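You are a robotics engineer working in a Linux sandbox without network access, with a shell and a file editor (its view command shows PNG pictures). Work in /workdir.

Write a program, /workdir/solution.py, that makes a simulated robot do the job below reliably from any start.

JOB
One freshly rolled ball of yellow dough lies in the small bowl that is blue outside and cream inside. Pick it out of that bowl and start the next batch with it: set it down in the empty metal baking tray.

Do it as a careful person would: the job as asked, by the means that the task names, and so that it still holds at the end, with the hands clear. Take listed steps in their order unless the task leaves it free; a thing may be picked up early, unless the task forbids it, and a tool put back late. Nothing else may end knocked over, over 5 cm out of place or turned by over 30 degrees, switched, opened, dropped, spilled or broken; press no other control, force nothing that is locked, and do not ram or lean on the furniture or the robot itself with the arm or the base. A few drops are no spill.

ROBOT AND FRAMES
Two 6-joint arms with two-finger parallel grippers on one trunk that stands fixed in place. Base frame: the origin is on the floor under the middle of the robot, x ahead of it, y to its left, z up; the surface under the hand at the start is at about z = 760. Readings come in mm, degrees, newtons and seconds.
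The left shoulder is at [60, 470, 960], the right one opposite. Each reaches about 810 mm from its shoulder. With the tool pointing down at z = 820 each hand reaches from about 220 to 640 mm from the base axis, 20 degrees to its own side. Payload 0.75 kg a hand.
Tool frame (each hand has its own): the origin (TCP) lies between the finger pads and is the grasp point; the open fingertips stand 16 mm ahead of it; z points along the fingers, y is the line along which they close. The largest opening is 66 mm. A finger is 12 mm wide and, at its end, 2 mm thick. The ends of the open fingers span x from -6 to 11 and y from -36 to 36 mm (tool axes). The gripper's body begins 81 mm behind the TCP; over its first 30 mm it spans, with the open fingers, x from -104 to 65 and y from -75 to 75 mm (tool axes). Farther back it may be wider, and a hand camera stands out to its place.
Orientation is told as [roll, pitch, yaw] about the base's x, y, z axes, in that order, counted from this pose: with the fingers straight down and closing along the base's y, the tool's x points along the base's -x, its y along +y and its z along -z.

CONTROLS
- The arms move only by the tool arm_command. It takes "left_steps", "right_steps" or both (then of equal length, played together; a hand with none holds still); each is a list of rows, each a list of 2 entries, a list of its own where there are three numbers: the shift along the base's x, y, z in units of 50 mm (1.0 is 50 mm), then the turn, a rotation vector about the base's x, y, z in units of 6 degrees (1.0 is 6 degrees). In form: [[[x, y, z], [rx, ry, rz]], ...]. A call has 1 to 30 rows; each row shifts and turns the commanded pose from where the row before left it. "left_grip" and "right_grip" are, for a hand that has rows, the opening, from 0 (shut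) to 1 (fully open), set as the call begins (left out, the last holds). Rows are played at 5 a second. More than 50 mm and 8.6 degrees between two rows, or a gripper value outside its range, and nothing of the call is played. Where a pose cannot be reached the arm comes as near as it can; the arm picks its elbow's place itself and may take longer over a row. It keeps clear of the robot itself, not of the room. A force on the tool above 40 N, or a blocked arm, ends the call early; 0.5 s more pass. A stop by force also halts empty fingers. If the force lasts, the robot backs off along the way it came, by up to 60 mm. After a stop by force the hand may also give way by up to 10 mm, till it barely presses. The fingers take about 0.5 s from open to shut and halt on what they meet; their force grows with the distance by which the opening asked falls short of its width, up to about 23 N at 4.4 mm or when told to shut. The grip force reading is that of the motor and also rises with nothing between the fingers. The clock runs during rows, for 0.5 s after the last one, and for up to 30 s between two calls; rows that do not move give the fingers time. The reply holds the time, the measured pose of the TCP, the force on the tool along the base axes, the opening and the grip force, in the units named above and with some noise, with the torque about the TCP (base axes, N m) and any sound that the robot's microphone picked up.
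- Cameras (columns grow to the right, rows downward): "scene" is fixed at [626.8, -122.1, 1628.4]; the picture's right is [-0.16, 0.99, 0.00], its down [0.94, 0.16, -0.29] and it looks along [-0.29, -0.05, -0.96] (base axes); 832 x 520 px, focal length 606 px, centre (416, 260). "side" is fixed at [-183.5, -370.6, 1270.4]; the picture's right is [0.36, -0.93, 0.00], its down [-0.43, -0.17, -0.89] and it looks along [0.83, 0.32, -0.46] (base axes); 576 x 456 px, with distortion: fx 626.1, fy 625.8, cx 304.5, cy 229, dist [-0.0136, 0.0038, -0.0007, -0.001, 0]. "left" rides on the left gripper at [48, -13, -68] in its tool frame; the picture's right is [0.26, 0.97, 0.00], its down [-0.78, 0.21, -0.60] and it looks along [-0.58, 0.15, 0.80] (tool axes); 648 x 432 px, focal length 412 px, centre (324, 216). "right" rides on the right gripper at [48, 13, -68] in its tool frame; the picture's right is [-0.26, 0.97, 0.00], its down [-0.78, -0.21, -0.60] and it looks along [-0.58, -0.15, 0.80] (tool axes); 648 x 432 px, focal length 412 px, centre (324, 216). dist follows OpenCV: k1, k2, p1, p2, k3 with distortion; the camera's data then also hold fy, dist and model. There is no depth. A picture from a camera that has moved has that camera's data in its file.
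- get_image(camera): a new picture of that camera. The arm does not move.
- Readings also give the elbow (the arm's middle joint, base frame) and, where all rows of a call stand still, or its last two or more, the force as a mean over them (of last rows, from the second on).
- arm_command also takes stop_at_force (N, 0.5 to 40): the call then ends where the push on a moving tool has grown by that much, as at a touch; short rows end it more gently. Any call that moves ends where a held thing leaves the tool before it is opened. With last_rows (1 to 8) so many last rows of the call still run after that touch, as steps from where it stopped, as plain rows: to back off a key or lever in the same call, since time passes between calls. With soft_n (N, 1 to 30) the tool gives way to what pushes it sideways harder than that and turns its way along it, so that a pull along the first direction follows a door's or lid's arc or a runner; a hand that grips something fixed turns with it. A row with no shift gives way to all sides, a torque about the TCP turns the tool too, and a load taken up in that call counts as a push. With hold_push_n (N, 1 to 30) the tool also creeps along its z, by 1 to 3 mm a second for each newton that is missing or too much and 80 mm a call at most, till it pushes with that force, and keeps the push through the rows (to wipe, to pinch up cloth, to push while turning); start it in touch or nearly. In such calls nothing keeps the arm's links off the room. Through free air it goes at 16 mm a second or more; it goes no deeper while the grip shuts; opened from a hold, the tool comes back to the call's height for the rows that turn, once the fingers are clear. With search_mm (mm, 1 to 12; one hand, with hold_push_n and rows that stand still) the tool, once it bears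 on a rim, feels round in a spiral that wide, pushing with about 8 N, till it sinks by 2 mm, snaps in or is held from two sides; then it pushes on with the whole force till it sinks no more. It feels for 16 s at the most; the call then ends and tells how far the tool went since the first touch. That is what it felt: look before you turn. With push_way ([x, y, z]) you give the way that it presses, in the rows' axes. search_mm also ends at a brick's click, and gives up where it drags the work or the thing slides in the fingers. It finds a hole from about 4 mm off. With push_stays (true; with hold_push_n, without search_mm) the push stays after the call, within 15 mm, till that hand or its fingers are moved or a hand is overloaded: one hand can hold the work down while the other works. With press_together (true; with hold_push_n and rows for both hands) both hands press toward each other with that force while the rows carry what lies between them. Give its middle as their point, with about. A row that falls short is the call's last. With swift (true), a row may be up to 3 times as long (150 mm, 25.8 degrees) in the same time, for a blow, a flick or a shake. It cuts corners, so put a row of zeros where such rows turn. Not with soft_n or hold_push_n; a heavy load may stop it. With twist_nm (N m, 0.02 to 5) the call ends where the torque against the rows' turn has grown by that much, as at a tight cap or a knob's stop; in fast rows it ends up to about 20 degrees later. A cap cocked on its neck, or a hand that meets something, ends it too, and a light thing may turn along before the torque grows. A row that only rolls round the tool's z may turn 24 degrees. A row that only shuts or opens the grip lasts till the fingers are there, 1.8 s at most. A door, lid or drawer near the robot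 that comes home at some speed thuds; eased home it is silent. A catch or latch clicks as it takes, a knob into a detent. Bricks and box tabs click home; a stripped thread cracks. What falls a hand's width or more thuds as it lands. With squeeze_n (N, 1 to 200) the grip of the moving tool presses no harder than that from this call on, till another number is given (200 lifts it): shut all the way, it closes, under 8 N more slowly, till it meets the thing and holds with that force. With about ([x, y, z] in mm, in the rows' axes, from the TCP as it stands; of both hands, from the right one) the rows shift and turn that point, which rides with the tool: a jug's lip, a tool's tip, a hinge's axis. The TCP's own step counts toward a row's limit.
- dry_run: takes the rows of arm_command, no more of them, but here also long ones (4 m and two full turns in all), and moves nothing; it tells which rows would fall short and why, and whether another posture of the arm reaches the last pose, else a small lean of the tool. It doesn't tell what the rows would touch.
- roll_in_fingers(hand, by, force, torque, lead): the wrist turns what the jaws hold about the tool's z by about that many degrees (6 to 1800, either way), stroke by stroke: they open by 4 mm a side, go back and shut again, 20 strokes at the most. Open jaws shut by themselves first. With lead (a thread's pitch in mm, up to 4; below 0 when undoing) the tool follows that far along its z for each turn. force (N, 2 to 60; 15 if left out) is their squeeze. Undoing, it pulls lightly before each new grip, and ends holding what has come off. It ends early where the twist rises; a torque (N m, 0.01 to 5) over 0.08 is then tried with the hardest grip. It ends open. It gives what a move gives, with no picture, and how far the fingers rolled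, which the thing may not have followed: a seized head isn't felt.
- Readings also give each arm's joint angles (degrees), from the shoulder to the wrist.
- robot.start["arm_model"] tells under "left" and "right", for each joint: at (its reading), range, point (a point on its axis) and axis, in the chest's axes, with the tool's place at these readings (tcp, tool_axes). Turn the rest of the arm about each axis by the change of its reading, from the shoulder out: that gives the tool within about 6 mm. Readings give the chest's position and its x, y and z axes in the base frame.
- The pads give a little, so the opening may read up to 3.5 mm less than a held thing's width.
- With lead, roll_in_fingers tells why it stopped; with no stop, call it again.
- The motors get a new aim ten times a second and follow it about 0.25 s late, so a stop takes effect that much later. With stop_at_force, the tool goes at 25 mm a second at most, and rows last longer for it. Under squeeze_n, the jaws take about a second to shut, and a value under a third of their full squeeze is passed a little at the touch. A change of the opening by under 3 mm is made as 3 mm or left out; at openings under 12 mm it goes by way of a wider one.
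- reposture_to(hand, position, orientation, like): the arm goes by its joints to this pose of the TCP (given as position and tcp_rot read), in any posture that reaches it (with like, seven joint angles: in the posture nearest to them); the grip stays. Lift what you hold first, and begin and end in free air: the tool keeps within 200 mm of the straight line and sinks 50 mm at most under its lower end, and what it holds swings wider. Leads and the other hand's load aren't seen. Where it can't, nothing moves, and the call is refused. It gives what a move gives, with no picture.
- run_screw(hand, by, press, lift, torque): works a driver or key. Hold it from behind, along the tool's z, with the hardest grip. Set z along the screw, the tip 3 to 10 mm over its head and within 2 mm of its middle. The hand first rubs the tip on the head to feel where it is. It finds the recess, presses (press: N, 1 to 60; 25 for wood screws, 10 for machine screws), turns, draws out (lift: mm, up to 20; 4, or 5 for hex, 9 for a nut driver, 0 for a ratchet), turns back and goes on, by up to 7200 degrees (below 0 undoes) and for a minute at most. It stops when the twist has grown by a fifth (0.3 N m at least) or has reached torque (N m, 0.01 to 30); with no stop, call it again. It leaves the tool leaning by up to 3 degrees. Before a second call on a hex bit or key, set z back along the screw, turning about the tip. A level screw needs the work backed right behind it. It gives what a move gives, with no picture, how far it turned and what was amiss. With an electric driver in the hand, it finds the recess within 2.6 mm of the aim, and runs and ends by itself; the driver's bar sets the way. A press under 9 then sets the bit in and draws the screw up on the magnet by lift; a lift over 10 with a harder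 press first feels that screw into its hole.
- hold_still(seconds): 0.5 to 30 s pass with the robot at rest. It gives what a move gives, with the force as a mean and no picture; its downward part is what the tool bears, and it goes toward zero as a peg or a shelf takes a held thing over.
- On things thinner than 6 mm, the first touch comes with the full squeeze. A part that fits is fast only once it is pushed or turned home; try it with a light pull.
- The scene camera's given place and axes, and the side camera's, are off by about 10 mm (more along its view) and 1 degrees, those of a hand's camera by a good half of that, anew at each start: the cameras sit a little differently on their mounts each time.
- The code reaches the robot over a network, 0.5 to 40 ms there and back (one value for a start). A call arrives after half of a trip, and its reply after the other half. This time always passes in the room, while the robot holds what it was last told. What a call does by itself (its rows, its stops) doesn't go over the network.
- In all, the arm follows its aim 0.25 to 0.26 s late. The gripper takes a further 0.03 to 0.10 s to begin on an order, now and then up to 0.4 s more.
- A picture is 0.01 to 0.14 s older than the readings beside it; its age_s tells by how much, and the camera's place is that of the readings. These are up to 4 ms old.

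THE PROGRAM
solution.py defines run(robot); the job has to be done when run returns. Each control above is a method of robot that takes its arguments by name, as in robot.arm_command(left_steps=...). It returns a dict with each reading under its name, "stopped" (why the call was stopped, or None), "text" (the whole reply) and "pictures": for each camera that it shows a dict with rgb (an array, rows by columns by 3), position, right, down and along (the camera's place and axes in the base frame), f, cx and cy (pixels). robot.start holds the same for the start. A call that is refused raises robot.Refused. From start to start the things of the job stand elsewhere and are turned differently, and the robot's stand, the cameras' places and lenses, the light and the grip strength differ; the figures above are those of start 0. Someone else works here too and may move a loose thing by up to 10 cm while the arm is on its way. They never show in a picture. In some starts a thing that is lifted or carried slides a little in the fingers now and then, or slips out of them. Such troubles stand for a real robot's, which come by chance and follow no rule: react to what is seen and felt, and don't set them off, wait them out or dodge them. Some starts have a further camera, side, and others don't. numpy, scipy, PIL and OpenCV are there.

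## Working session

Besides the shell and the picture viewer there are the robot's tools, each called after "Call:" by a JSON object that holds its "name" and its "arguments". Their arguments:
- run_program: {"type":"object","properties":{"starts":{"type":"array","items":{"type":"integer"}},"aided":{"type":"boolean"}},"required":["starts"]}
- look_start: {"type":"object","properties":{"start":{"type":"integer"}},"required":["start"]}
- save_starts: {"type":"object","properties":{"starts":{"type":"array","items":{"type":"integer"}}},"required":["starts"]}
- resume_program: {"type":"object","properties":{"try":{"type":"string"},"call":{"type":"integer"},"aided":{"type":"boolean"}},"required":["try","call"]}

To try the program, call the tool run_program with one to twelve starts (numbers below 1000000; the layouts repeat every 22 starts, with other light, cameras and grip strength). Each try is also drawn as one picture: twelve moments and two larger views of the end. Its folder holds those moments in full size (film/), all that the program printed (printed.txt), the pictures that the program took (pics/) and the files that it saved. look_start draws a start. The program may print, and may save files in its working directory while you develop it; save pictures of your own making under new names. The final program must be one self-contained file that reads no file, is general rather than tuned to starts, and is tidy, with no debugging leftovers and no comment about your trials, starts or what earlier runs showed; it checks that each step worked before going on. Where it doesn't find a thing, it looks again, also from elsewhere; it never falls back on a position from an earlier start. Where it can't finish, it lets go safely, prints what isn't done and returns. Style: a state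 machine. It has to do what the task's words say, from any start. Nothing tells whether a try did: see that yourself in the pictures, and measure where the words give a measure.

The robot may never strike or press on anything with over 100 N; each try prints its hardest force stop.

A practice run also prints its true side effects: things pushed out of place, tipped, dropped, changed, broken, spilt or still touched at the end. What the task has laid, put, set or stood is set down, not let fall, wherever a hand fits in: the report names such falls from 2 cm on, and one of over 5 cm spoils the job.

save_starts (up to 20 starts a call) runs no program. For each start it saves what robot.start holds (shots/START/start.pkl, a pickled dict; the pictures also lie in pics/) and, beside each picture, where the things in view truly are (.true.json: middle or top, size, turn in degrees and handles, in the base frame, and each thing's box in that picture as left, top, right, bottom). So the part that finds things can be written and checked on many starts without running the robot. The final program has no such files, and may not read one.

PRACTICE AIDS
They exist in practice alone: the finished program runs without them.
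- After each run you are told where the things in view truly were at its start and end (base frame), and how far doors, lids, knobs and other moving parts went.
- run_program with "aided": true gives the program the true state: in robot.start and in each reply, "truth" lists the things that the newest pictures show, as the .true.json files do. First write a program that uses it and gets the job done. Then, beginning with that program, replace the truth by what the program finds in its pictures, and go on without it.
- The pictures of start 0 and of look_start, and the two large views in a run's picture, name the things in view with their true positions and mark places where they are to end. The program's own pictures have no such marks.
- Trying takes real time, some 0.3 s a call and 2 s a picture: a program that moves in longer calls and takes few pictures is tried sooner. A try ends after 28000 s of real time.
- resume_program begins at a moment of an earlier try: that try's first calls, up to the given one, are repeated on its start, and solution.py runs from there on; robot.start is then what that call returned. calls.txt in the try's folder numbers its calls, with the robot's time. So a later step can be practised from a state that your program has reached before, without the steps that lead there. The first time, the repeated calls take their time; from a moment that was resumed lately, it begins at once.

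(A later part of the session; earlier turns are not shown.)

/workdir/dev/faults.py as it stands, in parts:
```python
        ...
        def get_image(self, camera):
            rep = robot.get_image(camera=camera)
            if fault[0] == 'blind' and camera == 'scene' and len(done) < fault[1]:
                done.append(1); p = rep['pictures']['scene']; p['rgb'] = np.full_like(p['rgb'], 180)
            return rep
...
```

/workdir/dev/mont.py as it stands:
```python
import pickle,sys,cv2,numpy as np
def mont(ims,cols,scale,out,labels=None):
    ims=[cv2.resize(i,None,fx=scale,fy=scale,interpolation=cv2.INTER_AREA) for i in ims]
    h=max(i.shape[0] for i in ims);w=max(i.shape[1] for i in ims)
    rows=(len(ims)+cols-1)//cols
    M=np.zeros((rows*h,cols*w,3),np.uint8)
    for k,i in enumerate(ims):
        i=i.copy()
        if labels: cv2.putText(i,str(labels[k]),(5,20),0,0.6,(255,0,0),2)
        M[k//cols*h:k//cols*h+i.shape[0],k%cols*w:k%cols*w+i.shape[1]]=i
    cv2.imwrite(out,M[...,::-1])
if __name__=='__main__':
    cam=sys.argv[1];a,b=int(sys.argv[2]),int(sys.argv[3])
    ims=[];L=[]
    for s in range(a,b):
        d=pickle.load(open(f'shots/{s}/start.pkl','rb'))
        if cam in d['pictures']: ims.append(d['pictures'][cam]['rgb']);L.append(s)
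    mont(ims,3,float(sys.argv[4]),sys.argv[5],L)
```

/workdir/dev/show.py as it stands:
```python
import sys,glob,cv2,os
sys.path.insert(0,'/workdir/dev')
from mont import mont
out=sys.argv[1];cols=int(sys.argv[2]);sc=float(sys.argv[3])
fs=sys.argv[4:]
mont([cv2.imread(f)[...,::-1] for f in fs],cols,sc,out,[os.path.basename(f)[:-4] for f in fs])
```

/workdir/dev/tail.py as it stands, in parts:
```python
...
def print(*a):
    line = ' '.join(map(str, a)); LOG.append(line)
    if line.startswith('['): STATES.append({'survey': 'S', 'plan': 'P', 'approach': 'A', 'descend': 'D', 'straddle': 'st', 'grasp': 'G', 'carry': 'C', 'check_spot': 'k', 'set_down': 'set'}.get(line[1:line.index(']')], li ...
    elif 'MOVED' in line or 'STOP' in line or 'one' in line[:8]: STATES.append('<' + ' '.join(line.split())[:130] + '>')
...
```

Call:
{"name": "run_program", "arguments": {"starts": [211937,803672,911473,955408,723991,5714,405829,43094,719001,251172,277925]}}

```text
start 211937: the program ran to its end; ended at 114 s after 94 calls; force stops 0; side effects: none; picture: runs/025_start211937/film.png
truly, at the start (base frame, mm): dough ball middle [400.0, -40.0, 778.0]; spare baking tray top [547.0, 229.0, 763.0], turned 180.0 degrees; small bowl middle [400.0, -40.0, 794.0], turned -90.0 degrees; spare baking tray middle [547.0, 229.0, 774.0], turned 180.0 degrees
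truly, at the end (base frame, mm): dough ball middle [544.0, 211.0, 771.0]; spare baking tray top [547.0, 229.0, 763.0], turned 180.0 degrees; spare baking tray middle [547.0, 229.0, 774.0], turned 180.0 degrees; countertop oven timer dial middle [643.0, 658.0, 1025.0], turned to 0.0 degrees (shut 0.0, open 270.0)
truly, parts that move: countertop oven timer dial turns from 0 (shut) to 270 (open) degrees: 0 at the start, 0 to 0 on the way, 0 at the end
Done: the dough ball lies in the empty baking tray.

start 803672: the program ran to its end; ended at 113 s after 96 calls; force stops 0; side effects: none; picture: runs/025_start803672/film.png
truly, at the start (base frame, mm): dough ball middle [400.0, -140.0, 778.0]; spare baking tray top [541.0, 128.0, 763.0], turned 95.0 degrees; small bowl middle [400.0, -140.0, 794.0], turned -90.0 degrees; spare baking tray middle [541.0, 128.0, 774.0], turned 95.0 degrees; dough ball middle [650.0, -166.0, 774.0]; dough ball middle [662.0, -210.0, 773.0]; dough ball middle [661.0, -261.0, 774.0]
truly, at the end (base frame, mm): dough ball middle [521.0, 147.0, 771.0]; spare baking tray top [542.0, 130.0, 763.0], turned 95.0 degrees; small bowl middle [400.0, -140.0, 794.0], turned -90.0 degrees; countertop oven timer dial middle [643.0, 558.0, 1025.0], turned to 0.0 degrees (shut 0.0, open 270.0); countertop oven temperature dial middle [643.0, 558.0, 1147.0], turned to 0.0 degrees (shut 0.0, open 270.0); dough ball middle [614.0, -353.0, 773.0]
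truly, parts that move: countertop oven timer dial turns from 0 (shut) to 270 (open) degrees: 0 at the start, 0 to 0 on the way, 0 at the end; countertop oven temperature dial turns from 0 (shut) to 270 (open) degrees: 0 at the start, 0 to 0 on the way, 0 at the end
Done: the dough ball lies in the empty baking tray.

start 911473: the program ran to its end; ended at 53 s after 45 calls; force stops 0; side effects: none; picture: runs/025_start911473/film.png
truly, at the start (base frame, mm): dough ball middle [400.0, -340.0, 778.0]; spare baking tray top [570.0, 13.0, 763.0], turned -93.0 degrees; small bowl middle [400.0, -340.0, 794.0], turned -90.0 degrees; spare baking tray middle [570.0, 13.0, 774.0], turned -93.0 degrees; dough ball middle [614.0, -553.0, 773.0]; dough ball middle [661.0, -461.0, 774.0]; dough ball middle [650.0, -366.0, 774.0]; dough ball middle [662.0, -410.0, 773.0]; dough ball middle [661.0, -505.0, 772.0]; tray of dough balls middle [666.0, -475.0, 774.0], turned -87.0 degrees; dough ball middle [661.0, -556.0, 774.0]; dough ball middle [697.0, -406.0, 772.0]; dough ball middle [702.0, -447.0, 773.0]; dough ball middle [699.0, -367.0, 774.0]; dough ball middle [707.0, -503.0, 773.0]; dough ball middle [673.0, -603.0, 774.0]
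truly, at the end (base frame, mm): dough ball middle [493.0, -63.0, 772.0]; spare baking tray top [568.0, 13.0, 763.0], turned -94.0 degrees; small bowl middle [400.0, -340.0, 794.0], turned -90.0 degrees; countertop oven temperature dial middle [643.0, 358.0, 1147.0], turned to 0.0 degrees (shut 0.0, open 270.0); dough ball middle [614.0, -553.0, 773.0]
truly, parts that move: countertop oven temperature dial turns from 0 (shut) to 270 (open) degrees: 0 at the start, 0 to 0 on the way, 0 at the end
Done: the dough ball lies in the empty baking tray.

start 955408: the program ran to its end; ended at 111 s after 90 calls; force stops 0; side effects: none; picture: runs/025_start955408/film.png
truly, at the start (base frame, mm): dough ball middle [400.0, -140.0, 778.0]; spare baking tray top [630.0, 232.0, 763.0], turned 73.0 degrees; small bowl middle [400.0, -140.0, 794.0], turned -90.0 degrees; dough ball middle [650.0, -166.0, 774.0]; dough ball middle [662.0, -210.0, 773.0]; spare baking tray middle [630.0, 232.0, 774.0], turned 73.0 degrees; dough ball middle [661.0, -261.0, 774.0]; dough ball middle [614.0, -353.0, 773.0]; tray of dough balls middle [666.0, -275.0, 774.0], turned -87.0 degrees; dough ball middle [661.0, -305.0, 772.0]; dough ball middle [699.0, -167.0, 774.0]; dough ball middle [697.0, -206.0, 772.0]
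truly, at the end (base frame, mm): dough ball middle [603.0, 287.0, 772.0]; spare baking tray top [630.0, 231.0, 763.0], turned 73.0 degrees; countertop oven timer dial middle [643.0, 558.0, 1025.0], turned to 0.0 degrees (shut 0.0, open 270.0); small bowl middle [400.0, -140.0, 794.0], turned -90.0 degrees; countertop oven temperature dial middle [643.0, 558.0, 1147.0], turned to 0.0 degrees (shut 0.0, open 270.0); dough ball middle [614.0, -353.0, 773.0]
truly, parts that move: countertop oven timer dial turns from 0 (shut) to 270 (open) degrees: 0 at the start, 0 to 0 on the way, 0 at the end; countertop oven temperature dial turns from 0 (shut) to 270 (open) degrees: 0 at the start, 0 to 0 on the way, 0 at the end
Done: the dough ball lies in the empty baking tray.

start 723991: the program ran to its end; ended at 112 s after 94 calls; force stops 0; side effects: none; picture: runs/025_start723991/film.png
truly, at the start (base frame, mm): dough ball middle [400.0, -140.0, 778.0]; spare baking tray top [553.0, 132.0, 763.0], turned 89.0 degrees; small bowl middle [400.0, -140.0, 794.0], turned -90.0 degrees; spare baking tray middle [553.0, 132.0, 774.0], turned 89.0 degrees; dough ball middle [650.0, -166.0, 774.0]; dough ball middle [614.0, -353.0, 773.0]; dough ball middle [662.0, -210.0, 773.0]; dough ball middle [661.0, -261.0, 774.0]; dough ball middle [661.0, -305.0, 772.0]; tray of dough balls middle [666.0, -275.0, 774.0], turned -87.0 degrees; dough ball middle [697.0, -206.0, 772.0]; dough ball middle [661.0, -356.0, 774.0]; dough ball middle [699.0, -167.0, 774.0]; dough ball middle [702.0, -247.0, 773.0]; dough ball middle [707.0, -303.0, 773.0]; dough ball middle [673.0, -403.0, 774.0]
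truly, at the end (base frame, mm): dough ball middle [527.0, 151.0, 771.0]; spare baking tray top [553.0, 132.0, 763.0], turned 89.0 degrees; small bowl middle [400.0, -140.0, 794.0], turned -90.0 degrees; dough ball middle [614.0, -353.0, 773.0]
Done: the dough ball lies in the empty baking tray.

start 5714: the program ran to its end; ended at 111 s after 93 calls; force stops 0; side effects: none; picture: runs/025_start5714/film.png
truly, at the start (base frame, mm): dough ball middle [400.0, -40.0, 778.0]; spare baking tray top [562.0, 313.0, 763.0], turned 0.0 degrees; small bowl middle [400.0, -40.0, 794.0], turned -90.0 degrees; spare baking tray middle [562.0, 313.0, 774.0], turned 0.0 degrees
truly, at the end (base frame, mm): dough ball middle [554.0, 304.0, 771.0]; spare baking tray top [562.0, 313.0, 763.0], turned 0.0 degrees; spare baking tray middle [562.0, 313.0, 774.0], turned 0.0 degrees
Done: the dough ball lies in the empty baking tray.

start 405829: the program ran to its end; ended at 116 s after 100 calls; force stops 0; side effects: none; picture: runs/025_start405829/film.png
truly, at the start (base frame, mm): dough ball middle [400.0, -140.0, 778.0]; spare baking tray top [546.0, 152.0, 763.0], turned 4.0 degrees; small bowl middle [400.0, -140.0, 794.0], turned -90.0 degrees; spare baking tray middle [546.0, 152.0, 774.0], turned 4.0 degrees; dough ball middle [650.0, -166.0, 774.0]; dough ball middle [662.0, -210.0, 773.0]; dough ball middle [661.0, -261.0, 774.0]
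truly, at the end (base frame, mm): dough ball middle [523.0, 161.0, 771.0]; spare baking tray top [546.0, 152.0, 763.0], turned 4.0 degrees; small bowl middle [400.0, -140.0, 794.0], turned -90.0 degrees; countertop oven timer dial middle [643.0, 558.0, 1025.0], turned to 0.0 degrees (shut 0.0, open 270.0); dough ball middle [614.0, -353.0, 773.0]
truly, parts that move: countertop oven timer dial turns from 0 (shut) to 270 (open) degrees: 0 at the start, 0 to 0 on the way, 0 at the end
Done: the dough ball lies in the empty baking tray.

start 43094: the program ran to its end; ended at 118 s after 103 calls; force stops 0; side effects: none; picture: runs/025_start43094/film.png
truly, at the start (base frame, mm): dough ball middle [400.0, -140.0, 778.0]; spare baking tray top [534.0, 237.0, 763.0], turned -166.0 degrees; small bowl middle [400.0, -140.0, 794.0], turned -90.0 degrees; dough ball middle [650.0, -166.0, 774.0]; spare baking tray middle [534.0, 237.0, 774.0], turned -166.0 degrees; dough ball middle [662.0, -209.0, 773.0]; dough ball middle [661.0, -261.0, 774.0]; dough ball middle [699.0, -167.0, 774.0]; dough ball middle [614.0, -352.0, 773.0]; dough ball middle [697.0, -206.0, 772.0]; tray of dough balls middle [666.0, -274.0, 774.0], turned -87.0 degrees; dough ball middle [661.0, -305.0, 772.0]; dough ball middle [702.0, -247.0, 773.0]
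truly, at the end (base frame, mm): dough ball middle [537.0, 246.0, 772.0]; spare baking tray top [534.0, 237.0, 763.0], turned -166.0 degrees; small bowl middle [400.0, -140.0, 794.0], turned -90.0 degrees; spare baking tray middle [534.0, 237.0, 774.0], turned -166.0 degrees; dough ball middle [614.0, -352.0, 773.0]
Done: the dough ball lies in the empty baking tray.

start 719001: the program ran to its end; ended at 54 s after 45 calls; force stops 0; side effects: none; picture: runs/025_start719001/film.png
truly, at the start (base frame, mm): dough ball middle [400.0, -340.0, 778.0]; spare baking tray top [540.0, 21.0, 763.0], turned 14.0 degrees; small bowl middle [400.0, -340.0, 794.0], turned -90.0 degrees; spare baking tray middle [540.0, 21.0, 774.0], turned 14.0 degrees; dough ball middle [650.0, -366.0, 774.0]; dough ball middle [662.0, -409.0, 773.0]; dough ball middle [661.0, -461.0, 774.0]; dough ball middle [614.0, -552.0, 773.0]; countertop oven timer dial middle [643.0, 358.0, 1025.0], turned to 0.0 degrees (shut 0.0, open 270.0); tray of dough balls middle [666.0, -474.0, 774.0], turned -87.0 degrees; dough ball middle [661.0, -505.0, 772.0]; dough ball middle [699.0, -367.0, 774.0]; dough ball middle [697.0, -406.0, 772.0]
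truly, at the end (base frame, mm): dough ball middle [486.0, -54.0, 772.0]; spare baking tray top [538.0, 21.0, 763.0], turned 14.0 degrees; small bowl middle [400.0, -340.0, 794.0], turned -90.0 degrees; countertop oven timer dial middle [643.0, 358.0, 1025.0], turned to 0.0 degrees (shut 0.0, open 270.0); dough ball middle [614.0, -552.0, 773.0]; countertop oven door middle [658.0, 639.0, 1083.0], turned to -0.0 degrees (shut 0.0, open 88.0)
truly, parts that move: countertop oven timer dial turns from 0 (shut) to 270 (open) degrees: 0 at the start, 0 to 0 on the way, 0 at the end; countertop oven door turns from 0 (shut) to 88 (open) degrees: -0 at the start, -0 to -0 on the way, -0 at the end
Done: the dough ball lies in the empty baking tray.

start 251172: the program ran to its end; ended at 110 s after 89 calls; force stops 0; side effects: none; picture: runs/025_start251172/film.png
truly, at the start (base frame, mm): dough ball middle [400.0, -40.0, 778.0]; spare baking tray top [539.0, 337.0, 763.0], turned 76.0 degrees; small bowl middle [400.0, -40.0, 794.0], turned -90.0 degrees; spare baking tray middle [539.0, 337.0, 774.0], turned 76.0 degrees; dough ball middle [650.0, -66.0, 774.0]; dough ball middle [662.0, -109.0, 773.0]; dough ball middle [661.0, -161.0, 774.0]; dough ball middle [699.0, -67.0, 774.0]; dough ball middle [614.0, -252.0, 773.0]; dough ball middle [697.0, -106.0, 772.0]; tray of dough balls middle [666.0, -174.0, 774.0], turned -87.0 degrees; dough ball middle [661.0, -205.0, 772.0]; dough ball middle [702.0, -147.0, 773.0]; dough ball middle [740.0, -60.0, 773.0]; dough ball middle [661.0, -255.0, 774.0]; dough ball middle [707.0, -203.0, 773.0]
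truly, at the end (base frame, mm): dough ball middle [534.0, 328.0, 772.0]; spare baking tray top [539.0, 337.0, 763.0], turned 76.0 degrees; spare baking tray middle [539.0, 337.0, 774.0], turned 76.0 degrees
Done: the dough ball lies in the empty baking tray.

start 277925: the program ran to its end; ended at 109 s after 90 calls; force stops 0; side effects: none; picture: runs/025_start277925/film.png
truly, at the start (base frame, mm): dough ball middle [400.0, -140.0, 778.0]; spare baking tray top [540.0, 128.0, 763.0], turned 3.0 degrees; small bowl middle [400.0, -140.0, 794.0], turned -90.0 degrees; spare baking tray middle [540.0, 128.0, 774.0], turned 3.0 degrees; dough ball middle [650.0, -166.0, 774.0]; dough ball middle [662.0, -210.0, 773.0]; dough ball middle [661.0, -261.0, 774.0]; dough ball middle [614.0, -353.0, 773.0]
truly, at the end (base frame, mm): dough ball middle [504.0, 143.0, 771.0]; spare baking tray top [541.0, 129.0, 763.0], turned 3.0 degrees; small bowl middle [400.0, -140.0, 794.0], turned -90.0 degrees; countertop oven timer dial middle [643.0, 558.0, 1025.0], turned to 0.0 degrees (shut 0.0, open 270.0); countertop oven temperature dial middle [643.0, 558.0, 1147.0], turned to 0.0 degrees (shut 0.0, open 270.0); dough ball middle [614.0, -353.0, 773.0]
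truly, parts that move: countertop oven timer dial turns from 0 (shut) to 270 (open) degrees: 0 at the start, 0 to 0 on the way, 0 at the end; countertop oven temperature dial turns from 0 (shut) to 270 (open) degrees: 0 at the start, 0 to 0 on the way, 0 at the end
Done: the dough ball lies in the empty baking tray.
```

Call:
{"name": "run_program", "arguments": {"starts": [733634,562409,265850,480131,465700,171319,127892,796605,377572,772077,679348]}}

```text
start 733634: the program ran to its end; ended at 56 s after 46 calls; force stops 0; side effects: none; picture: runs/026_start733634/film.png
truly, at the start (base frame, mm): dough ball middle [400.0, -340.0, 778.0]; spare baking tray top [531.0, -28.0, 763.0], turned 86.0 degrees; small bowl middle [400.0, -340.0, 794.0], turned -90.0 degrees; spare baking tray middle [531.0, -28.0, 774.0], turned 86.0 degrees; dough ball middle [650.0, -366.0, 774.0]; dough ball middle [662.0, -410.0, 773.0]; dough ball middle [661.0, -461.0, 774.0]; dough ball middle [699.0, -367.0, 774.0]; dough ball middle [697.0, -406.0, 772.0]; dough ball middle [614.0, -553.0, 773.0]; tray of dough balls middle [666.0, -475.0, 774.0], turned -87.0 degrees; dough ball middle [661.0, -505.0, 772.0]; dough ball middle [702.0, -447.0, 773.0]
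truly, at the end (base frame, mm): dough ball middle [471.0, -81.0, 772.0]; spare baking tray top [531.0, -29.0, 763.0], turned 86.0 degrees; small bowl middle [400.0, -340.0, 794.0], turned -90.0 degrees; dough ball middle [614.0, -553.0, 773.0]
Done: the dough ball lies in the empty baking tray.

start 562409: the program ran to its end; ended at 56 s after 45 calls; force stops 0; side effects: none; picture: runs/026_start562409/film.png
truly, at the start (base frame, mm): dough ball middle [400.0, -340.0, 778.0]; spare baking tray top [530.0, -24.0, 763.0], turned -12.0 degrees; small bowl middle [400.0, -340.0, 794.0], turned -90.0 degrees; spare baking tray middle [530.0, -24.0, 774.0], turned -12.0 degrees; dough ball middle [650.0, -366.0, 774.0]; dough ball middle [662.0, -409.0, 773.0]; dough ball middle [661.0, -461.0, 774.0]; dough ball middle [614.0, -552.0, 773.0]; tray of dough balls middle [666.0, -474.0, 774.0], turned -87.0 degrees; dough ball middle [661.0, -505.0, 772.0]; dough ball middle [697.0, -406.0, 772.0]; dough ball middle [699.0, -367.0, 774.0]; dough ball middle [702.0, -447.0, 773.0]; dough ball middle [661.0, -555.0, 774.0]; dough ball middle [707.0, -503.0, 773.0]; dough ball middle [740.0, -360.0, 773.0]
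truly, at the end (base frame, mm): dough ball middle [452.0, -82.0, 772.0]; spare baking tray top [529.0, -24.0, 763.0], turned -13.0 degrees; small bowl middle [400.0, -340.0, 794.0], turned -90.0 degrees; dough ball middle [614.0, -552.0, 773.0]
truly, parts that move: countertop oven door turns from 0 (shut) to 88 (open) degrees: -0 at the start, -0 to -0 on the way, -0 at the end
Done: the dough ball lies in the empty baking tray.

start 265850: the program ran to its end; ended at 111 s after 91 calls; force stops 0; side effects: none; picture: runs/026_start265850/film.png
truly, at the start (base frame, mm): dough ball middle [400.0, -140.0, 778.0]; spare baking tray top [543.0, 151.0, 763.0], turned -8.0 degrees; small bowl middle [400.0, -140.0, 794.0], turned -90.0 degrees; spare baking tray middle [543.0, 151.0, 774.0], turned -8.0 degrees; dough ball middle [650.0, -166.0, 774.0]; dough ball middle [662.0, -209.0, 773.0]; dough ball middle [661.0, -261.0, 774.0]; dough ball middle [614.0, -352.0, 773.0]; dough ball middle [699.0, -167.0, 774.0]; tray of dough balls middle [666.0, -274.0, 774.0], turned -87.0 degrees; dough ball middle [697.0, -206.0, 772.0]; dough ball middle [661.0, -305.0, 772.0]; dough ball middle [702.0, -247.0, 773.0]
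truly, at the end (base frame, mm): dough ball middle [517.0, 144.0, 771.0]; spare baking tray top [543.0, 152.0, 763.0], turned -8.0 degrees; small bowl middle [400.0, -140.0, 794.0], turned -90.0 degrees; countertop oven timer dial middle [643.0, 559.0, 1025.0], turned to 0.0 degrees (shut 0.0, open 270.0); dough ball middle [614.0, -352.0, 773.0]
truly, parts that move: countertop oven timer dial turns from 0 (shut) to 270 (open) degrees: 0 at the start, 0 to 0 on the way, 0 at the end
Done: the dough ball lies in the empty baking tray.

start 480131: the program ran to its end; ended at 126 s after 102 calls; force stops 0; side effects: none; picture: runs/026_start480131/film.png
truly, at the start (base frame, mm): dough ball middle [400.0, -140.0, 778.0]; spare baking tray top [622.0, 242.0, 763.0], turned 90.0 degrees; small bowl middle [400.0, -140.0, 794.0], turned -90.0 degrees; spare baking tray middle [622.0, 242.0, 774.0], turned 90.0 degrees; dough ball middle [650.0, -166.0, 774.0]; dough ball middle [662.0, -210.0, 773.0]; dough ball middle [661.0, -261.0, 774.0]; dough ball middle [614.0, -353.0, 773.0]; dough ball middle [699.0, -167.0, 774.0]
truly, at the end (base frame, mm): dough ball middle [590.0, 300.0, 771.0]; spare baking tray top [622.0, 242.0, 763.0], turned 90.0 degrees; small bowl middle [400.0, -140.0, 794.0], turned -90.0 degrees; dough ball middle [614.0, -353.0, 773.0]
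Done: the dough ball lies in the empty baking tray.

start 465700: the program ran to its end; ended at 154 s after 132 calls; force stops 0; side effects: none; picture: runs/026_start465700/film.png
truly, at the start (base frame, mm): dough ball middle [400.0, -140.0, 778.0]; spare baking tray top [546.0, 249.0, 763.0], turned -103.0 degrees; small bowl middle [400.0, -140.0, 794.0], turned -90.0 degrees; spare baking tray middle [546.0, 249.0, 774.0], turned -103.0 degrees; dough ball middle [650.0, -166.0, 774.0]; dough ball middle [662.0, -210.0, 773.0]
truly, at the end (base frame, mm): dough ball middle [539.0, 243.0, 771.0]; spare baking tray top [546.0, 249.0, 763.0], turned -103.0 degrees; small bowl middle [400.0, -140.0, 794.0], turned -90.0 degrees; countertop oven temperature dial middle [643.0, 558.0, 1147.0], turned to 0.0 degrees (shut 0.0, open 270.0); spare baking tray middle [546.0, 249.0, 774.0], turned -103.0 degrees; dough ball middle [614.0, -353.0, 773.0]
truly, parts that move: countertop oven temperature dial turns from 0 (shut) to 270 (open) degrees: 0 at the start, 0 to 0 on the way, 0 at the end
Done: the dough ball lies in the empty baking tray.

start 171319: the program ran to its end; ended at 113 s after 94 calls; force stops 0; side effects: none; picture: runs/026_start171319/film.png
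truly, at the start (base frame, mm): dough ball middle [400.0, -140.0, 778.0]; spare baking tray top [535.0, 143.0, 763.0], turned 5.0 degrees; small bowl middle [400.0, -140.0, 794.0], turned -90.0 degrees; dough ball middle [650.0, -166.0, 774.0]; dough ball middle [662.0, -210.0, 773.0]; spare baking tray middle [535.0, 143.0, 774.0], turned 5.0 degrees; dough ball middle [614.0, -353.0, 773.0]; dough ball middle [661.0, -261.0, 774.0]; tray of dough balls middle [666.0, -275.0, 774.0], turned -87.0 degrees; dough ball middle [661.0, -305.0, 772.0]; dough ball middle [697.0, -206.0, 772.0]; dough ball middle [699.0, -167.0, 774.0]; dough ball middle [702.0, -247.0, 773.0]; dough ball middle [661.0, -356.0, 774.0]; dough ball middle [707.0, -303.0, 773.0]; dough ball middle [740.0, -160.0, 773.0]
truly, at the end (base frame, mm): dough ball middle [519.0, 136.0, 771.0]; spare baking tray top [535.0, 143.0, 763.0], turned 5.0 degrees; small bowl middle [400.0, -140.0, 794.0], turned -90.0 degrees; dough ball middle [614.0, -353.0, 773.0]
Done: the dough ball lies in the empty baking tray.

start 127892: the program ran to its end; ended at 115 s after 95 calls; force stops 0; side effects: none; picture: runs/026_start127892/film.png
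truly, at the start (base frame, mm): dough ball middle [400.0, -40.0, 778.0]; spare baking tray top [546.0, 291.0, 763.0], turned 96.0 degrees; small bowl middle [400.0, -40.0, 794.0], turned -90.0 degrees; spare baking tray middle [546.0, 291.0, 774.0], turned 96.0 degrees; dough ball middle [650.0, -66.0, 774.0]; dough ball middle [662.0, -110.0, 773.0]; dough ball middle [661.0, -161.0, 774.0]; dough ball middle [614.0, -253.0, 773.0]; dough ball middle [699.0, -67.0, 774.0]; tray of dough balls middle [666.0, -175.0, 774.0], turned -87.0 degrees; dough ball middle [697.0, -106.0, 772.0]; dough ball middle [661.0, -205.0, 772.0]; dough ball middle [702.0, -147.0, 773.0]; dough ball middle [661.0, -256.0, 774.0]; dough ball middle [740.0, -60.0, 773.0]; dough ball middle [707.0, -203.0, 773.0]
truly, at the end (base frame, mm): dough ball middle [547.0, 286.0, 771.0]; spare baking tray top [546.0, 292.0, 763.0], turned 96.0 degrees; spare baking tray middle [546.0, 292.0, 774.0], turned 96.0 degrees
Done: the dough ball lies in the empty baking tray.

start 796605: the program ran to its end; ended at 59 s after 47 calls; force stops 0; side effects: none; picture: runs/026_start796605/film.png
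truly, at the start (base frame, mm): dough ball middle [400.0, -240.0, 778.0]; spare baking tray top [534.0, 95.0, 763.0], turned -175.0 degrees; small bowl middle [400.0, -240.0, 794.0], turned -90.0 degrees; spare baking tray middle [534.0, 95.0, 774.0], turned -175.0 degrees; dough ball middle [650.0, -266.0, 774.0]; dough ball middle [662.0, -310.0, 773.0]; dough ball middle [661.0, -361.0, 774.0]; dough ball middle [699.0, -267.0, 774.0]; dough ball middle [697.0, -306.0, 772.0]; dough ball middle [614.0, -453.0, 773.0]; tray of dough balls middle [666.0, -375.0, 774.0], turned -87.0 degrees; dough ball middle [661.0, -405.0, 772.0]; dough ball middle [702.0, -347.0, 773.0]; dough ball middle [740.0, -260.0, 773.0]; dough ball middle [661.0, -456.0, 774.0]
truly, at the end (base frame, mm): dough ball middle [476.0, 26.0, 773.0]; spare baking tray top [534.0, 94.0, 763.0], turned -175.0 degrees; small bowl middle [400.0, -240.0, 794.0], turned -90.0 degrees; countertop oven timer dial middle [643.0, 458.0, 1025.0], turned to 0.0 degrees (shut 0.0, open 270.0); countertop oven temperature dial middle [643.0, 458.0, 1147.0], turned to 0.0 degrees (shut 0.0, open 270.0); dough ball middle [614.0, -453.0, 773.0]
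truly, parts that move: countertop oven timer dial turns from 0 (shut) to 270 (open) degrees: 0 at the start, 0 to 0 on the way, 0 at the end; countertop oven temperature dial turns from 0 (shut) to 270 (open) degrees: 0 at the start, 0 to 0 on the way, 0 at the end
Done: the dough ball lies in the empty baking tray.

start 377572: the program ran to its end; ended at 55 s after 45 calls; force stops 0; side effects: none; picture: runs/026_start377572/film.png
truly, at the start (base frame, mm): dough ball middle [400.0, -340.0, 778.0]; spare baking tray top [541.0, -47.0, 763.0], turned -85.0 degrees; small bowl middle [400.0, -340.0, 794.0], turned -90.0 degrees; spare baking tray middle [541.0, -47.0, 774.0], turned -85.0 degrees; dough ball middle [614.0, -552.0, 773.0]; dough ball middle [650.0, -366.0, 774.0]; dough ball middle [662.0, -409.0, 773.0]; dough ball middle [661.0, -461.0, 774.0]; dough ball middle [661.0, -505.0, 772.0]; tray of dough balls middle [666.0, -474.0, 774.0], turned -87.0 degrees; dough ball middle [661.0, -555.0, 774.0]; dough ball middle [697.0, -406.0, 772.0]; dough ball middle [702.0, -447.0, 773.0]; dough ball middle [699.0, -367.0, 774.0]; dough ball middle [707.0, -503.0, 773.0]; dough ball middle [674.0, -603.0, 774.0]
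truly, at the end (base frame, mm): dough ball middle [489.0, -94.0, 772.0]; spare baking tray top [540.0, -48.0, 763.0], turned -85.0 degrees; small bowl middle [400.0, -340.0, 794.0], turned -90.0 degrees; countertop oven timer dial middle [643.0, 358.0, 1025.0], turned to 0.0 degrees (shut 0.0, open 270.0); dough ball middle [614.0, -552.0, 773.0]
truly, parts that move: countertop oven timer dial turns from 0 (shut) to 270 (open) degrees: 0 at the start, 0 to 0 on the way, 0 at the end; countertop oven door turns from 0 (shut) to 88 (open) degrees: -0 at the start, -0 to -0 on the way, -0 at the end
Done: the dough ball lies in the empty baking tray.

start 772077: the program ran to its end; ended at 117 s after 97 calls; force stops 0; side effects: none; picture: runs/026_start772077/film.png
truly, at the start (base frame, mm): dough ball middle [400.0, -40.0, 778.0]; spare baking tray top [545.0, 286.0, 763.0], turned -87.0 degrees; small bowl middle [400.0, -40.0, 794.0], turned -90.0 degrees; spare baking tray middle [545.0, 286.0, 774.0], turned -87.0 degrees; dough ball middle [650.0, -66.0, 774.0]; dough ball middle [662.0, -109.0, 773.0]; dough ball middle [661.0, -161.0, 774.0]; dough ball middle [614.0, -252.0, 773.0]; tray of dough balls middle [666.0, -174.0, 774.0], turned -87.0 degrees; dough ball middle [699.0, -67.0, 774.0]; dough ball middle [661.0, -205.0, 772.0]; dough ball middle [697.0, -106.0, 772.0]; dough ball middle [702.0, -147.0, 773.0]; dough ball middle [661.0, -255.0, 774.0]; dough ball middle [740.0, -60.0, 773.0]; dough ball middle [707.0, -203.0, 773.0]
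truly, at the end (base frame, mm): dough ball middle [539.0, 297.0, 771.0]; spare baking tray top [545.0, 286.0, 763.0], turned -87.0 degrees; spare baking tray middle [545.0, 286.0, 774.0], turned -87.0 degrees
Done: the dough ball lies in the empty baking tray.

start 679348: the program ran to its end; ended at 125 s after 105 calls; force stops 0; side effects: none; picture: runs/026_start679348/film.png
truly, at the start (base frame, mm): dough ball middle [450.0, -90.0, 778.0]; spare baking tray top [591.0, 157.0, 763.0], turned -178.0 degrees; small bowl middle [450.0, -90.0, 794.0], turned -90.0 degrees; spare baking tray middle [591.0, 157.0, 774.0], turned -178.0 degrees; dough ball middle [700.0, -116.0, 774.0]; dough ball middle [712.0, -160.0, 773.0]; dough ball middle [664.0, -303.0, 773.0]; dough ball middle [711.0, -211.0, 774.0]
truly, at the end (base frame, mm): dough ball middle [544.0, 206.0, 772.0]; spare baking tray top [591.0, 157.0, 763.0], turned -178.0 degrees; small bowl middle [450.0, -90.0, 794.0], turned -90.0 degrees
Done: the dough ball lies in the empty baking tray.
```

```bash
cd /workdir && grep -H "tray (array" runs/02[34]_*/log.txt | sed 's/.*runs.//; s/log.txt.*tray (array(/ /; s/T none//' | awk '{print}' | sort -t, -k3 | awk -F'), ' '{print $2, $1}' | sort | head -12
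```

```text
0.46)  024_start883617/ [542. , 284.8]
0.48)  024_start883617/ [542. , 284.8]
0.5)  024_start883617/ [542. , 284.8]
0.51)  024_start806572/ [548.3, -63.6]
0.53)  023_start676513/ [558.8,  10.9]
0.53)  023_start676513/ [560.7,   8.7]
0.53)  024_start806572/ [548.2, -61.6]
0.58)  024_start286684/ [561.1, 165.1]
0.6)  024_start286684/ [560.8, 163.2]
0.61)  024_start286684/ [559.6, 169.4]
0.63)  023_start355732/ [642.2, 211.5]
0.63)  023_start355732/ [644.1, 210.9]
```

```bash
cd /workdir && for d in runs/025_* runs/026_*; do python - "$d" <<'E'
import sys,glob
d=sys.argv[1]
C=[l.split() for l in open(d+'/calls.txt')]
P=[f.split('_')[-1][0] for f in sorted(glob.glob(d+'/pics/*.png')) if '/000_' not in f]
out=[];n=0;i=0
for c in C:
    if c[-1]=='get_image':
        out.append((str(n) if n else '')+(P[i].upper() if P[i]=='s' else P[i])); n=0; i+=1
    else: n+=1
print(d[5:].ljust(16),' '.join(out))
E
done; python dev/show.py /tmp/a.png 5 0.42 $(ls runs/026_start465700/pics/*_right.png runs/026_start465700/pics/*_left.png | grep -v /000_ | sort)
```

```text
025_start211937  2S 1r 1r 1r 1r 1r 1r 14r S 2r S 13S 1l 1l 1l 1l 1l 14l S 2l S 14S
025_start251172  2S 1r 1r 1r 1r 1r 14r S 2r S 12S 1l 1l 1l 1l 1l 13l S 3l S 12S
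025_start277925  2S 1r 1r 1r 1r 1r 13r S 2r S 13S 1l 1l 1l 1l 1l 14l S 2l S 13S
025_start405829  2S 1r 1r 1r 1r 1r 13r S 2r S 12S 1l 1l 1l 1l 1l 25l S 2l S 13S
025_start43094   2S 1r 1r 1r 1r 1r 14r S 2r S 13S 1l 1l 1l 1l 1l 25l S 2l S 14S
025_start5714    2S 1r 1r 1r 1r 1r 1r 1r 14r S 2r S 10S 1l 1l 1l 1l 1l 14l S 3l S 13S
025_start719001  2S 1r 1r 1r 1r 1r 13r S 2r S 12S
025_start723991  2S 1r 1r 1r 1r 1r 13r S 2r S 16S 1l 1l 1l 1l 1l 14l S 2l S 14S
025_start803672  2S 1r 1r 1r 1r 1r 13r S 2r S 15S 1l 1l 1l 1l 1l 1l 14l S 2l S 15S
025_start911473  2S 1r 1r 1r 1r 1r 13r S 2r S 12S
025_start955408  2S 1r 1r 1r 1r 1r 14r S 2r S 12S 1l 1l 1l 1l 1l 13l S 2l S 14S
026_start127892  2S 1r 1r 1r 1r 1r 14r S 2r S 12S 1l 1l 1l 1l 1l 1l 1l 14l S 3l S 13S
026_start171319  2S 1r 1r 1r 1r 1r 13r S 2r S 13S 1l 1l 1l 1l 1l 1l 1l 14l S 2l S 13S
026_start265850  2S 1r 1r 1r 1r 1r 13r S 2r S 13S 1l 1l 1l 1l 1l 14l S 2l S 14S
026_start377572  2S 1r 1r 1r 1r 1r 13r S 2r S 12S
026_start465700  2S 1r 1r 1r 1r 1r 1r 25r r 1S 1r 1r 1r 1r 1r 13r S 2r S 14S 1l 1l 1l 1l 1l 14l S 2l S 13S
026_start480131  2S 1r 1r 1r 1r 1r 25r S 2r S 13S 1l 1l 1l 1l 1l 14l S 2l S 13S
026_start562409  2S 1r 1r 1r 1r 1r 13r S 2r S 12S
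026_start679348  2S 1r 1r 1r 1r 1r 1r 1r 1r 14r S 2r S 14S 1l 1l 1l 1l 1l 1l 1l 1l 14l S 3l S 13S
026_start733634  2S 1r 1r 1r 1r 1r 13r S 2r S 13S
026_start772077  2S 1r 1r 1r 1r 1r 1r 1r 14r S 2r S 13S 1l 1l 1l 1l 1l 1l 13l S 3l S 13S
026_start796605  2S 1r 1r 1r 1r 1r 13r S 2r S 14S
```

View /tmp/a.png

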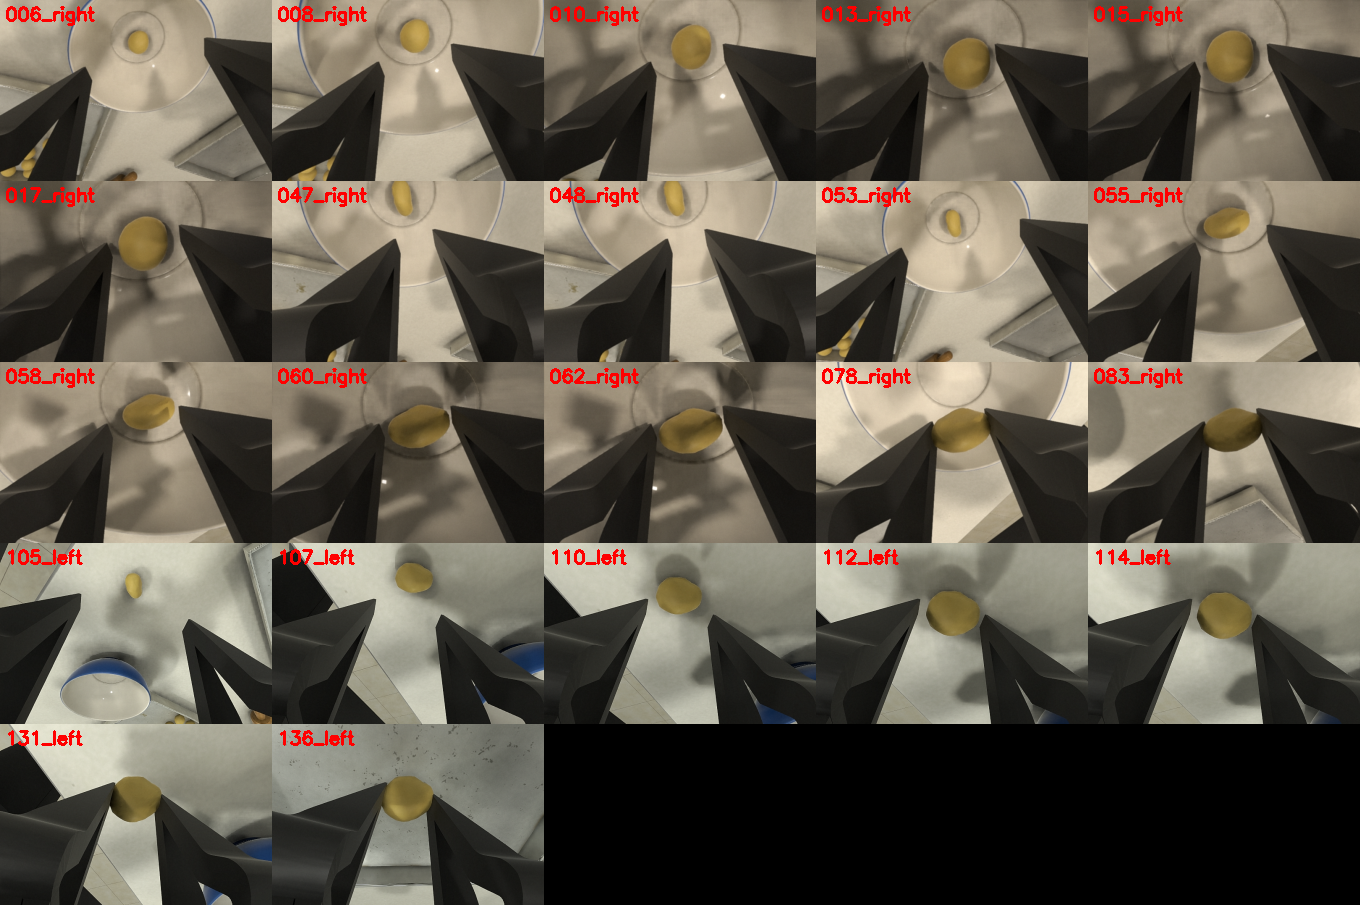

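View /workdir/runs/026_start465700/film.png

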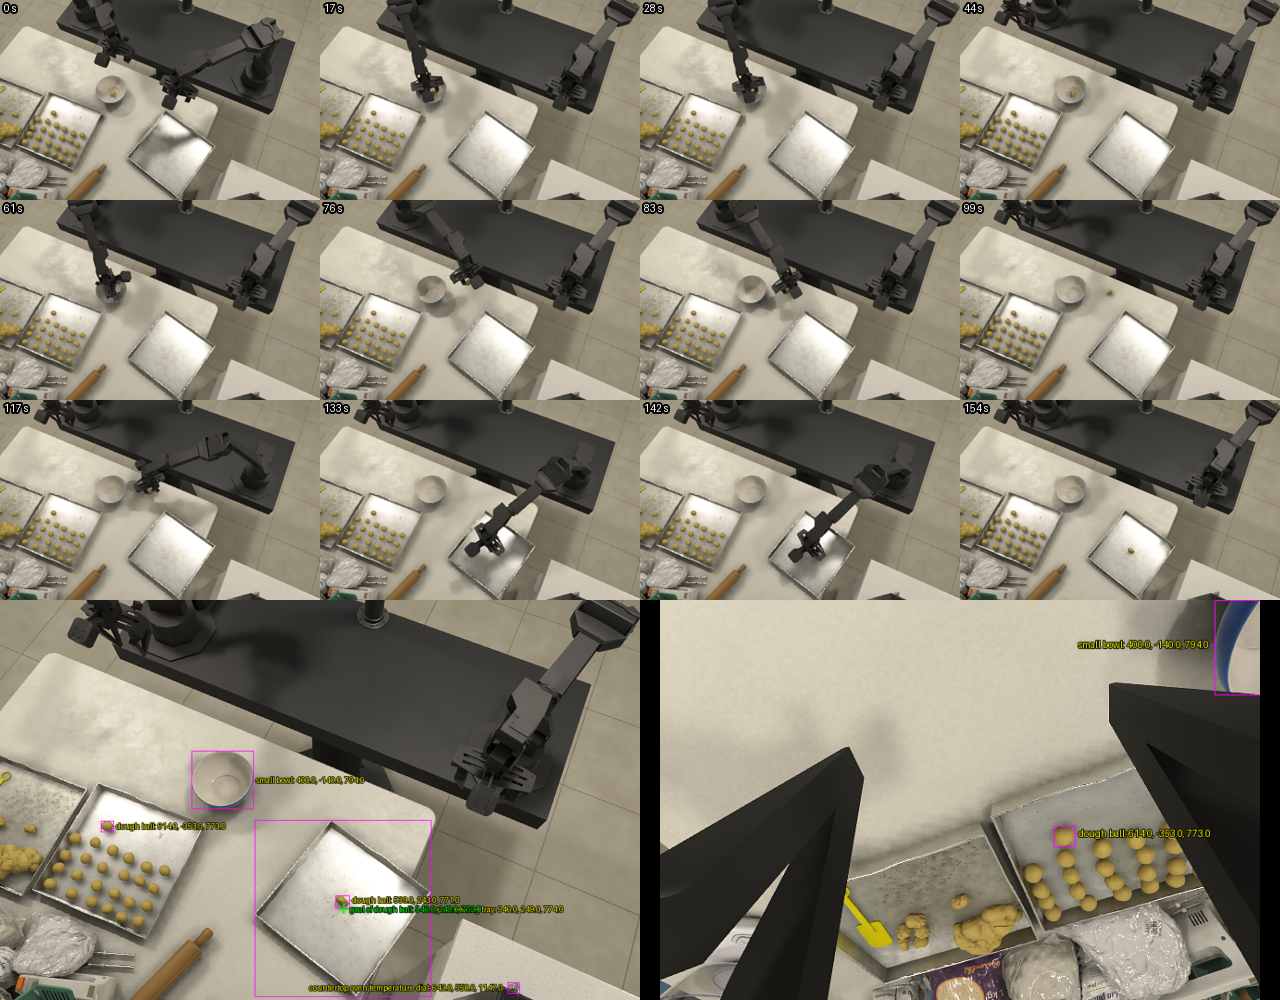

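```bash
cd /workdir && cp solution.py dev/final_v2.py && cat dev/core.py dev/tail.py > solution.py && sed -n 10,45p runs/026_start465700/calls.txt | tr '\n' ';'
```

```text
10 17.3 s arm_command;11 17.3 s get_image;12 18.8 s arm_command;13 18.8 s get_image;14 20.2 s arm_command;15 20.2 s get_image;16 21.4 s arm_command;17 22.3 s arm_command;18 23.2 s arm_command;19 23.9 s arm_command;20 24.7 s arm_command;21 25.4 s arm_command;22 26.1 s arm_command;23 26.8 s arm_command;24 27.5 s arm_command;25 28.3 s arm_command;26 29.0 s arm_command;27 29.7 s arm_command;28 30.4 s arm_command;29 31.7 s arm_command;30 32.5 s arm_command;31 33.2 s arm_command;32 33.9 s arm_command;33 34.6 s arm_command;34 35.5 s arm_command;35 36.2 s arm_command;36 37.0 s arm_command;37 37.7 s arm_command;38 38.4 s arm_command;39 40.1 s arm_command;40 40.8 s arm_command;41 40.8 s get_image;42 40.9 s get_image;43 43.5 s arm_command;44 43.5 s get_image;45 49.4 s arm_command;
```

Call:
{"name": "run_program", "arguments": {"starts": [465700], "aided": true}}

```text
start 465700: the program ran to its end; ended at 113 s after 99 calls; force stops 0; side effects: none; picture: runs/027_start465700/film.png
truly, at the start (base frame, mm): dough ball middle [400.0, -140.0, 778.0]; spare baking tray top [546.0, 249.0, 763.0], turned -103.0 degrees; small bowl middle [400.0, -140.0, 794.0], turned -90.0 degrees; spare baking tray middle [546.0, 249.0, 774.0], turned -103.0 degrees; dough ball middle [650.0, -166.0, 774.0]; dough ball middle [662.0, -210.0, 773.0]
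truly, at the end (base frame, mm): dough ball middle [542.0, 242.0, 771.0]; spare baking tray top [546.0, 249.0, 763.0], turned -103.0 degrees; small bowl middle [400.0, -140.0, 794.0], turned -90.0 degrees; countertop oven temperature dial middle [643.0, 558.0, 1147.0], turned to 0.0 degrees (shut 0.0, open 270.0); spare baking tray middle [546.0, 249.0, 774.0], turned -103.0 degrees; dough ball middle [614.0, -353.0, 773.0]
truly, parts that move: countertop oven temperature dial turns from 0 (shut) to 270 (open) degrees: 0 at the start, 0 to 0 on the way, 0 at the end
S P A D st G p1 C k set S P A D st G p1 C k set S P <Done: the dough ball lies in the empty baking tray.>
```

```bash
cd /workdir && cat > solution.py <<'E'
def run(robot):
    s = robot.start
    print({k: s[k] for k in s if k.startswith('right_') and 'joint' not in k and 'elbow' not in k}, s['t'])
    print([l for l in s['text'].split('\n') if l.split(':')[0] not in s])
    r = robot.get_image(camera='right'); print(r['right_finger_gap'])
E
ls runs/026_start465700
```

```text
calls.txt
film
film.png
pics
printed.txt
solution.py
```

Call:
{"name": "resume_program", "arguments": {"try": "026_start465700", "call": 17}}

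```text
start 465700: the program crashed; ended at 22 s after 1 calls; force stops 0; side effects: none; picture: runs/028_start465700/film.png
truly, at the start (base frame, mm): dough ball middle [400.0, -140.0, 778.0]; spare baking tray top [546.0, 249.0, 763.0], turned -103.0 degrees; small bowl middle [400.0, -140.0, 794.0], turned -90.0 degrees; spare baking tray middle [546.0, 249.0, 774.0], turned -103.0 degrees; dough ball middle [650.0, -166.0, 774.0]; dough ball middle [662.0, -210.0, 773.0]
truly, at the end (base frame, mm): dough ball middle [400.0, -140.0, 778.0]; spare baking tray top [546.0, 249.0, 763.0], turned -103.0 degrees; small bowl middle [400.0, -140.0, 794.0], turned -90.0 degrees; dough ball middle [650.0, -166.0, 774.0]; dough ball middle [662.0, -210.0, 773.0]; dough ball middle [661.0, -261.0, 774.0]; tray of dough balls middle [666.0, -275.0, 774.0], turned -87.0 degrees; dough ball middle [699.0, -167.0, 774.0]; dough ball middle [614.0, -353.0, 773.0]; dough ball middle [697.0, -206.0, 772.0]; dough ball middle [661.0, -305.0, 772.0]; dough ball middle [702.0, -247.0, 773.0]; dough ball middle [661.0, -356.0, 774.0]; dough ball middle [740.0, -160.0, 773.0]; dough ball middle [707.0, -303.0, 773.0]; dough ball middle [752.0, -201.0, 774.0]
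truly, parts that move: countertop oven temperature dial turns from 0 (shut) to 270 (open) degrees: 0 at the start, 0 to 0 on the way, 0 at the end
{'right_position': [404.8, -147.9, 786.7], 'right_tcp_rot': [-0.1, 0.5, 41.9], 'right_contact_force': [-3.9, -4.7, -2.2], 'right_mean force': [-4.01, -4.78, -2.43], 'right_wrist_torque': [0.28, -0.31, 0.02], 'right_finger_gap': 30.0, 'right_grip_force': 0.1} 22.3
[]
Traceback (most recent call last):
  File "solution.py", line 5, in run
    r = robot.get_image(camera='right'); print(r['right_finger_gap'])
                                               ~^^^^^^^^^^^^^^^^^^^^
KeyError: 'right_finger_gap'
```

Call:
{"name": "resume_program", "arguments": {"try": "026_start465700", "call": 18}}

```text
start 465700: the program crashed; ended at 23 s after 1 calls; force stops 0; side effects: ball is still touched; picture: runs/029_start465700/film.png
truly, at the start (base frame, mm): dough ball middle [400.0, -140.0, 778.0]; spare baking tray top [546.0, 249.0, 763.0], turned -103.0 degrees; small bowl middle [400.0, -140.0, 794.0], turned -90.0 degrees; spare baking tray middle [546.0, 249.0, 774.0], turned -103.0 degrees; dough ball middle [650.0, -166.0, 774.0]; dough ball middle [662.0, -210.0, 773.0]
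truly, at the end (base frame, mm): dough ball middle [400.0, -140.0, 778.0]; spare baking tray top [546.0, 249.0, 763.0], turned -103.0 degrees; small bowl middle [400.0, -140.0, 794.0], turned -90.0 degrees; dough ball middle [650.0, -166.0, 774.0]; dough ball middle [662.0, -210.0, 773.0]; dough ball middle [661.0, -261.0, 774.0]; tray of dough balls middle [666.0, -275.0, 774.0], turned -87.0 degrees; dough ball middle [699.0, -167.0, 774.0]; dough ball middle [614.0, -353.0, 773.0]; dough ball middle [697.0, -206.0, 772.0]; dough ball middle [661.0, -305.0, 772.0]; dough ball middle [702.0, -247.0, 773.0]; dough ball middle [661.0, -356.0, 774.0]; dough ball middle [740.0, -160.0, 773.0]; dough ball middle [707.0, -303.0, 773.0]; dough ball middle [752.0, -201.0, 774.0]
{'right_position': [404.8, -147.8, 786.8], 'right_tcp_rot': [-0.1, 0.5, 42.0], 'right_contact_force': [-2.4, -3.0, -2.4], 'right_mean force': [-3.0, -3.69, -2.34], 'right_wrist_torque': [0.28, -0.31, 0.01], 'right_finger_gap': 22.0, 'right_grip_force': 0.0} 23.2
[]
Traceback (most recent call last):
  File "solution.py", line 5, in run
    r = robot.get_image(camera='right'); print(r['right_finger_gap'])
                                               ~^^^^^^^^^^^^^^^^^^^^
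KeyError: 'right_finger_gap'
```

Call:
{"name": "resume_program", "arguments": {"try": "026_start465700", "call": 28}}

```text
start 465700: the program crashed; ended at 30 s after 1 calls; force stops 0; side effects: none; picture: runs/030_start465700/film.png
truly, at the start (base frame, mm): dough ball middle [400.0, -140.0, 778.0]; spare baking tray top [546.0, 249.0, 763.0], turned -103.0 degrees; small bowl middle [400.0, -140.0, 794.0], turned -90.0 degrees; spare baking tray middle [546.0, 249.0, 774.0], turned -103.0 degrees; dough ball middle [650.0, -166.0, 774.0]; dough ball middle [662.0, -210.0, 773.0]
truly, at the end (base frame, mm): dough ball middle [400.0, -139.0, 778.0]; spare baking tray top [546.0, 249.0, 763.0], turned -103.0 degrees; small bowl middle [400.0, -140.0, 794.0], turned -90.0 degrees; dough ball middle [650.0, -166.0, 774.0]; dough ball middle [662.0, -210.0, 773.0]; dough ball middle [661.0, -261.0, 774.0]; tray of dough balls middle [666.0, -275.0, 774.0], turned -87.0 degrees; dough ball middle [699.0, -167.0, 774.0]; dough ball middle [614.0, -353.0, 773.0]; dough ball middle [697.0, -206.0, 772.0]; dough ball middle [661.0, -305.0, 772.0]; dough ball middle [702.0, -247.0, 773.0]; dough ball middle [661.0, -356.0, 774.0]; dough ball middle [740.0, -160.0, 773.0]; dough ball middle [707.0, -303.0, 773.0]; dough ball middle [752.0, -201.0, 774.0]
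{'right_position': [405.1, -147.0, 787.6], 'right_tcp_rot': [-0.1, 0.4, 42.0], 'right_contact_force': [-2.3, -2.9, -1.3], 'right_mean force': [-2.24, -2.9, -1.45], 'right_wrist_torque': [0.13, -0.15, 0.01], 'right_finger_gap': 28.1, 'right_grip_force': 0.1} 30.4
[]
Traceback (most recent call last):
  File "solution.py", line 5, in run
    r = robot.get_image(camera='right'); print(r['right_finger_gap'])
                                               ~^^^^^^^^^^^^^^^^^^^^
KeyError: 'right_finger_gap'
```

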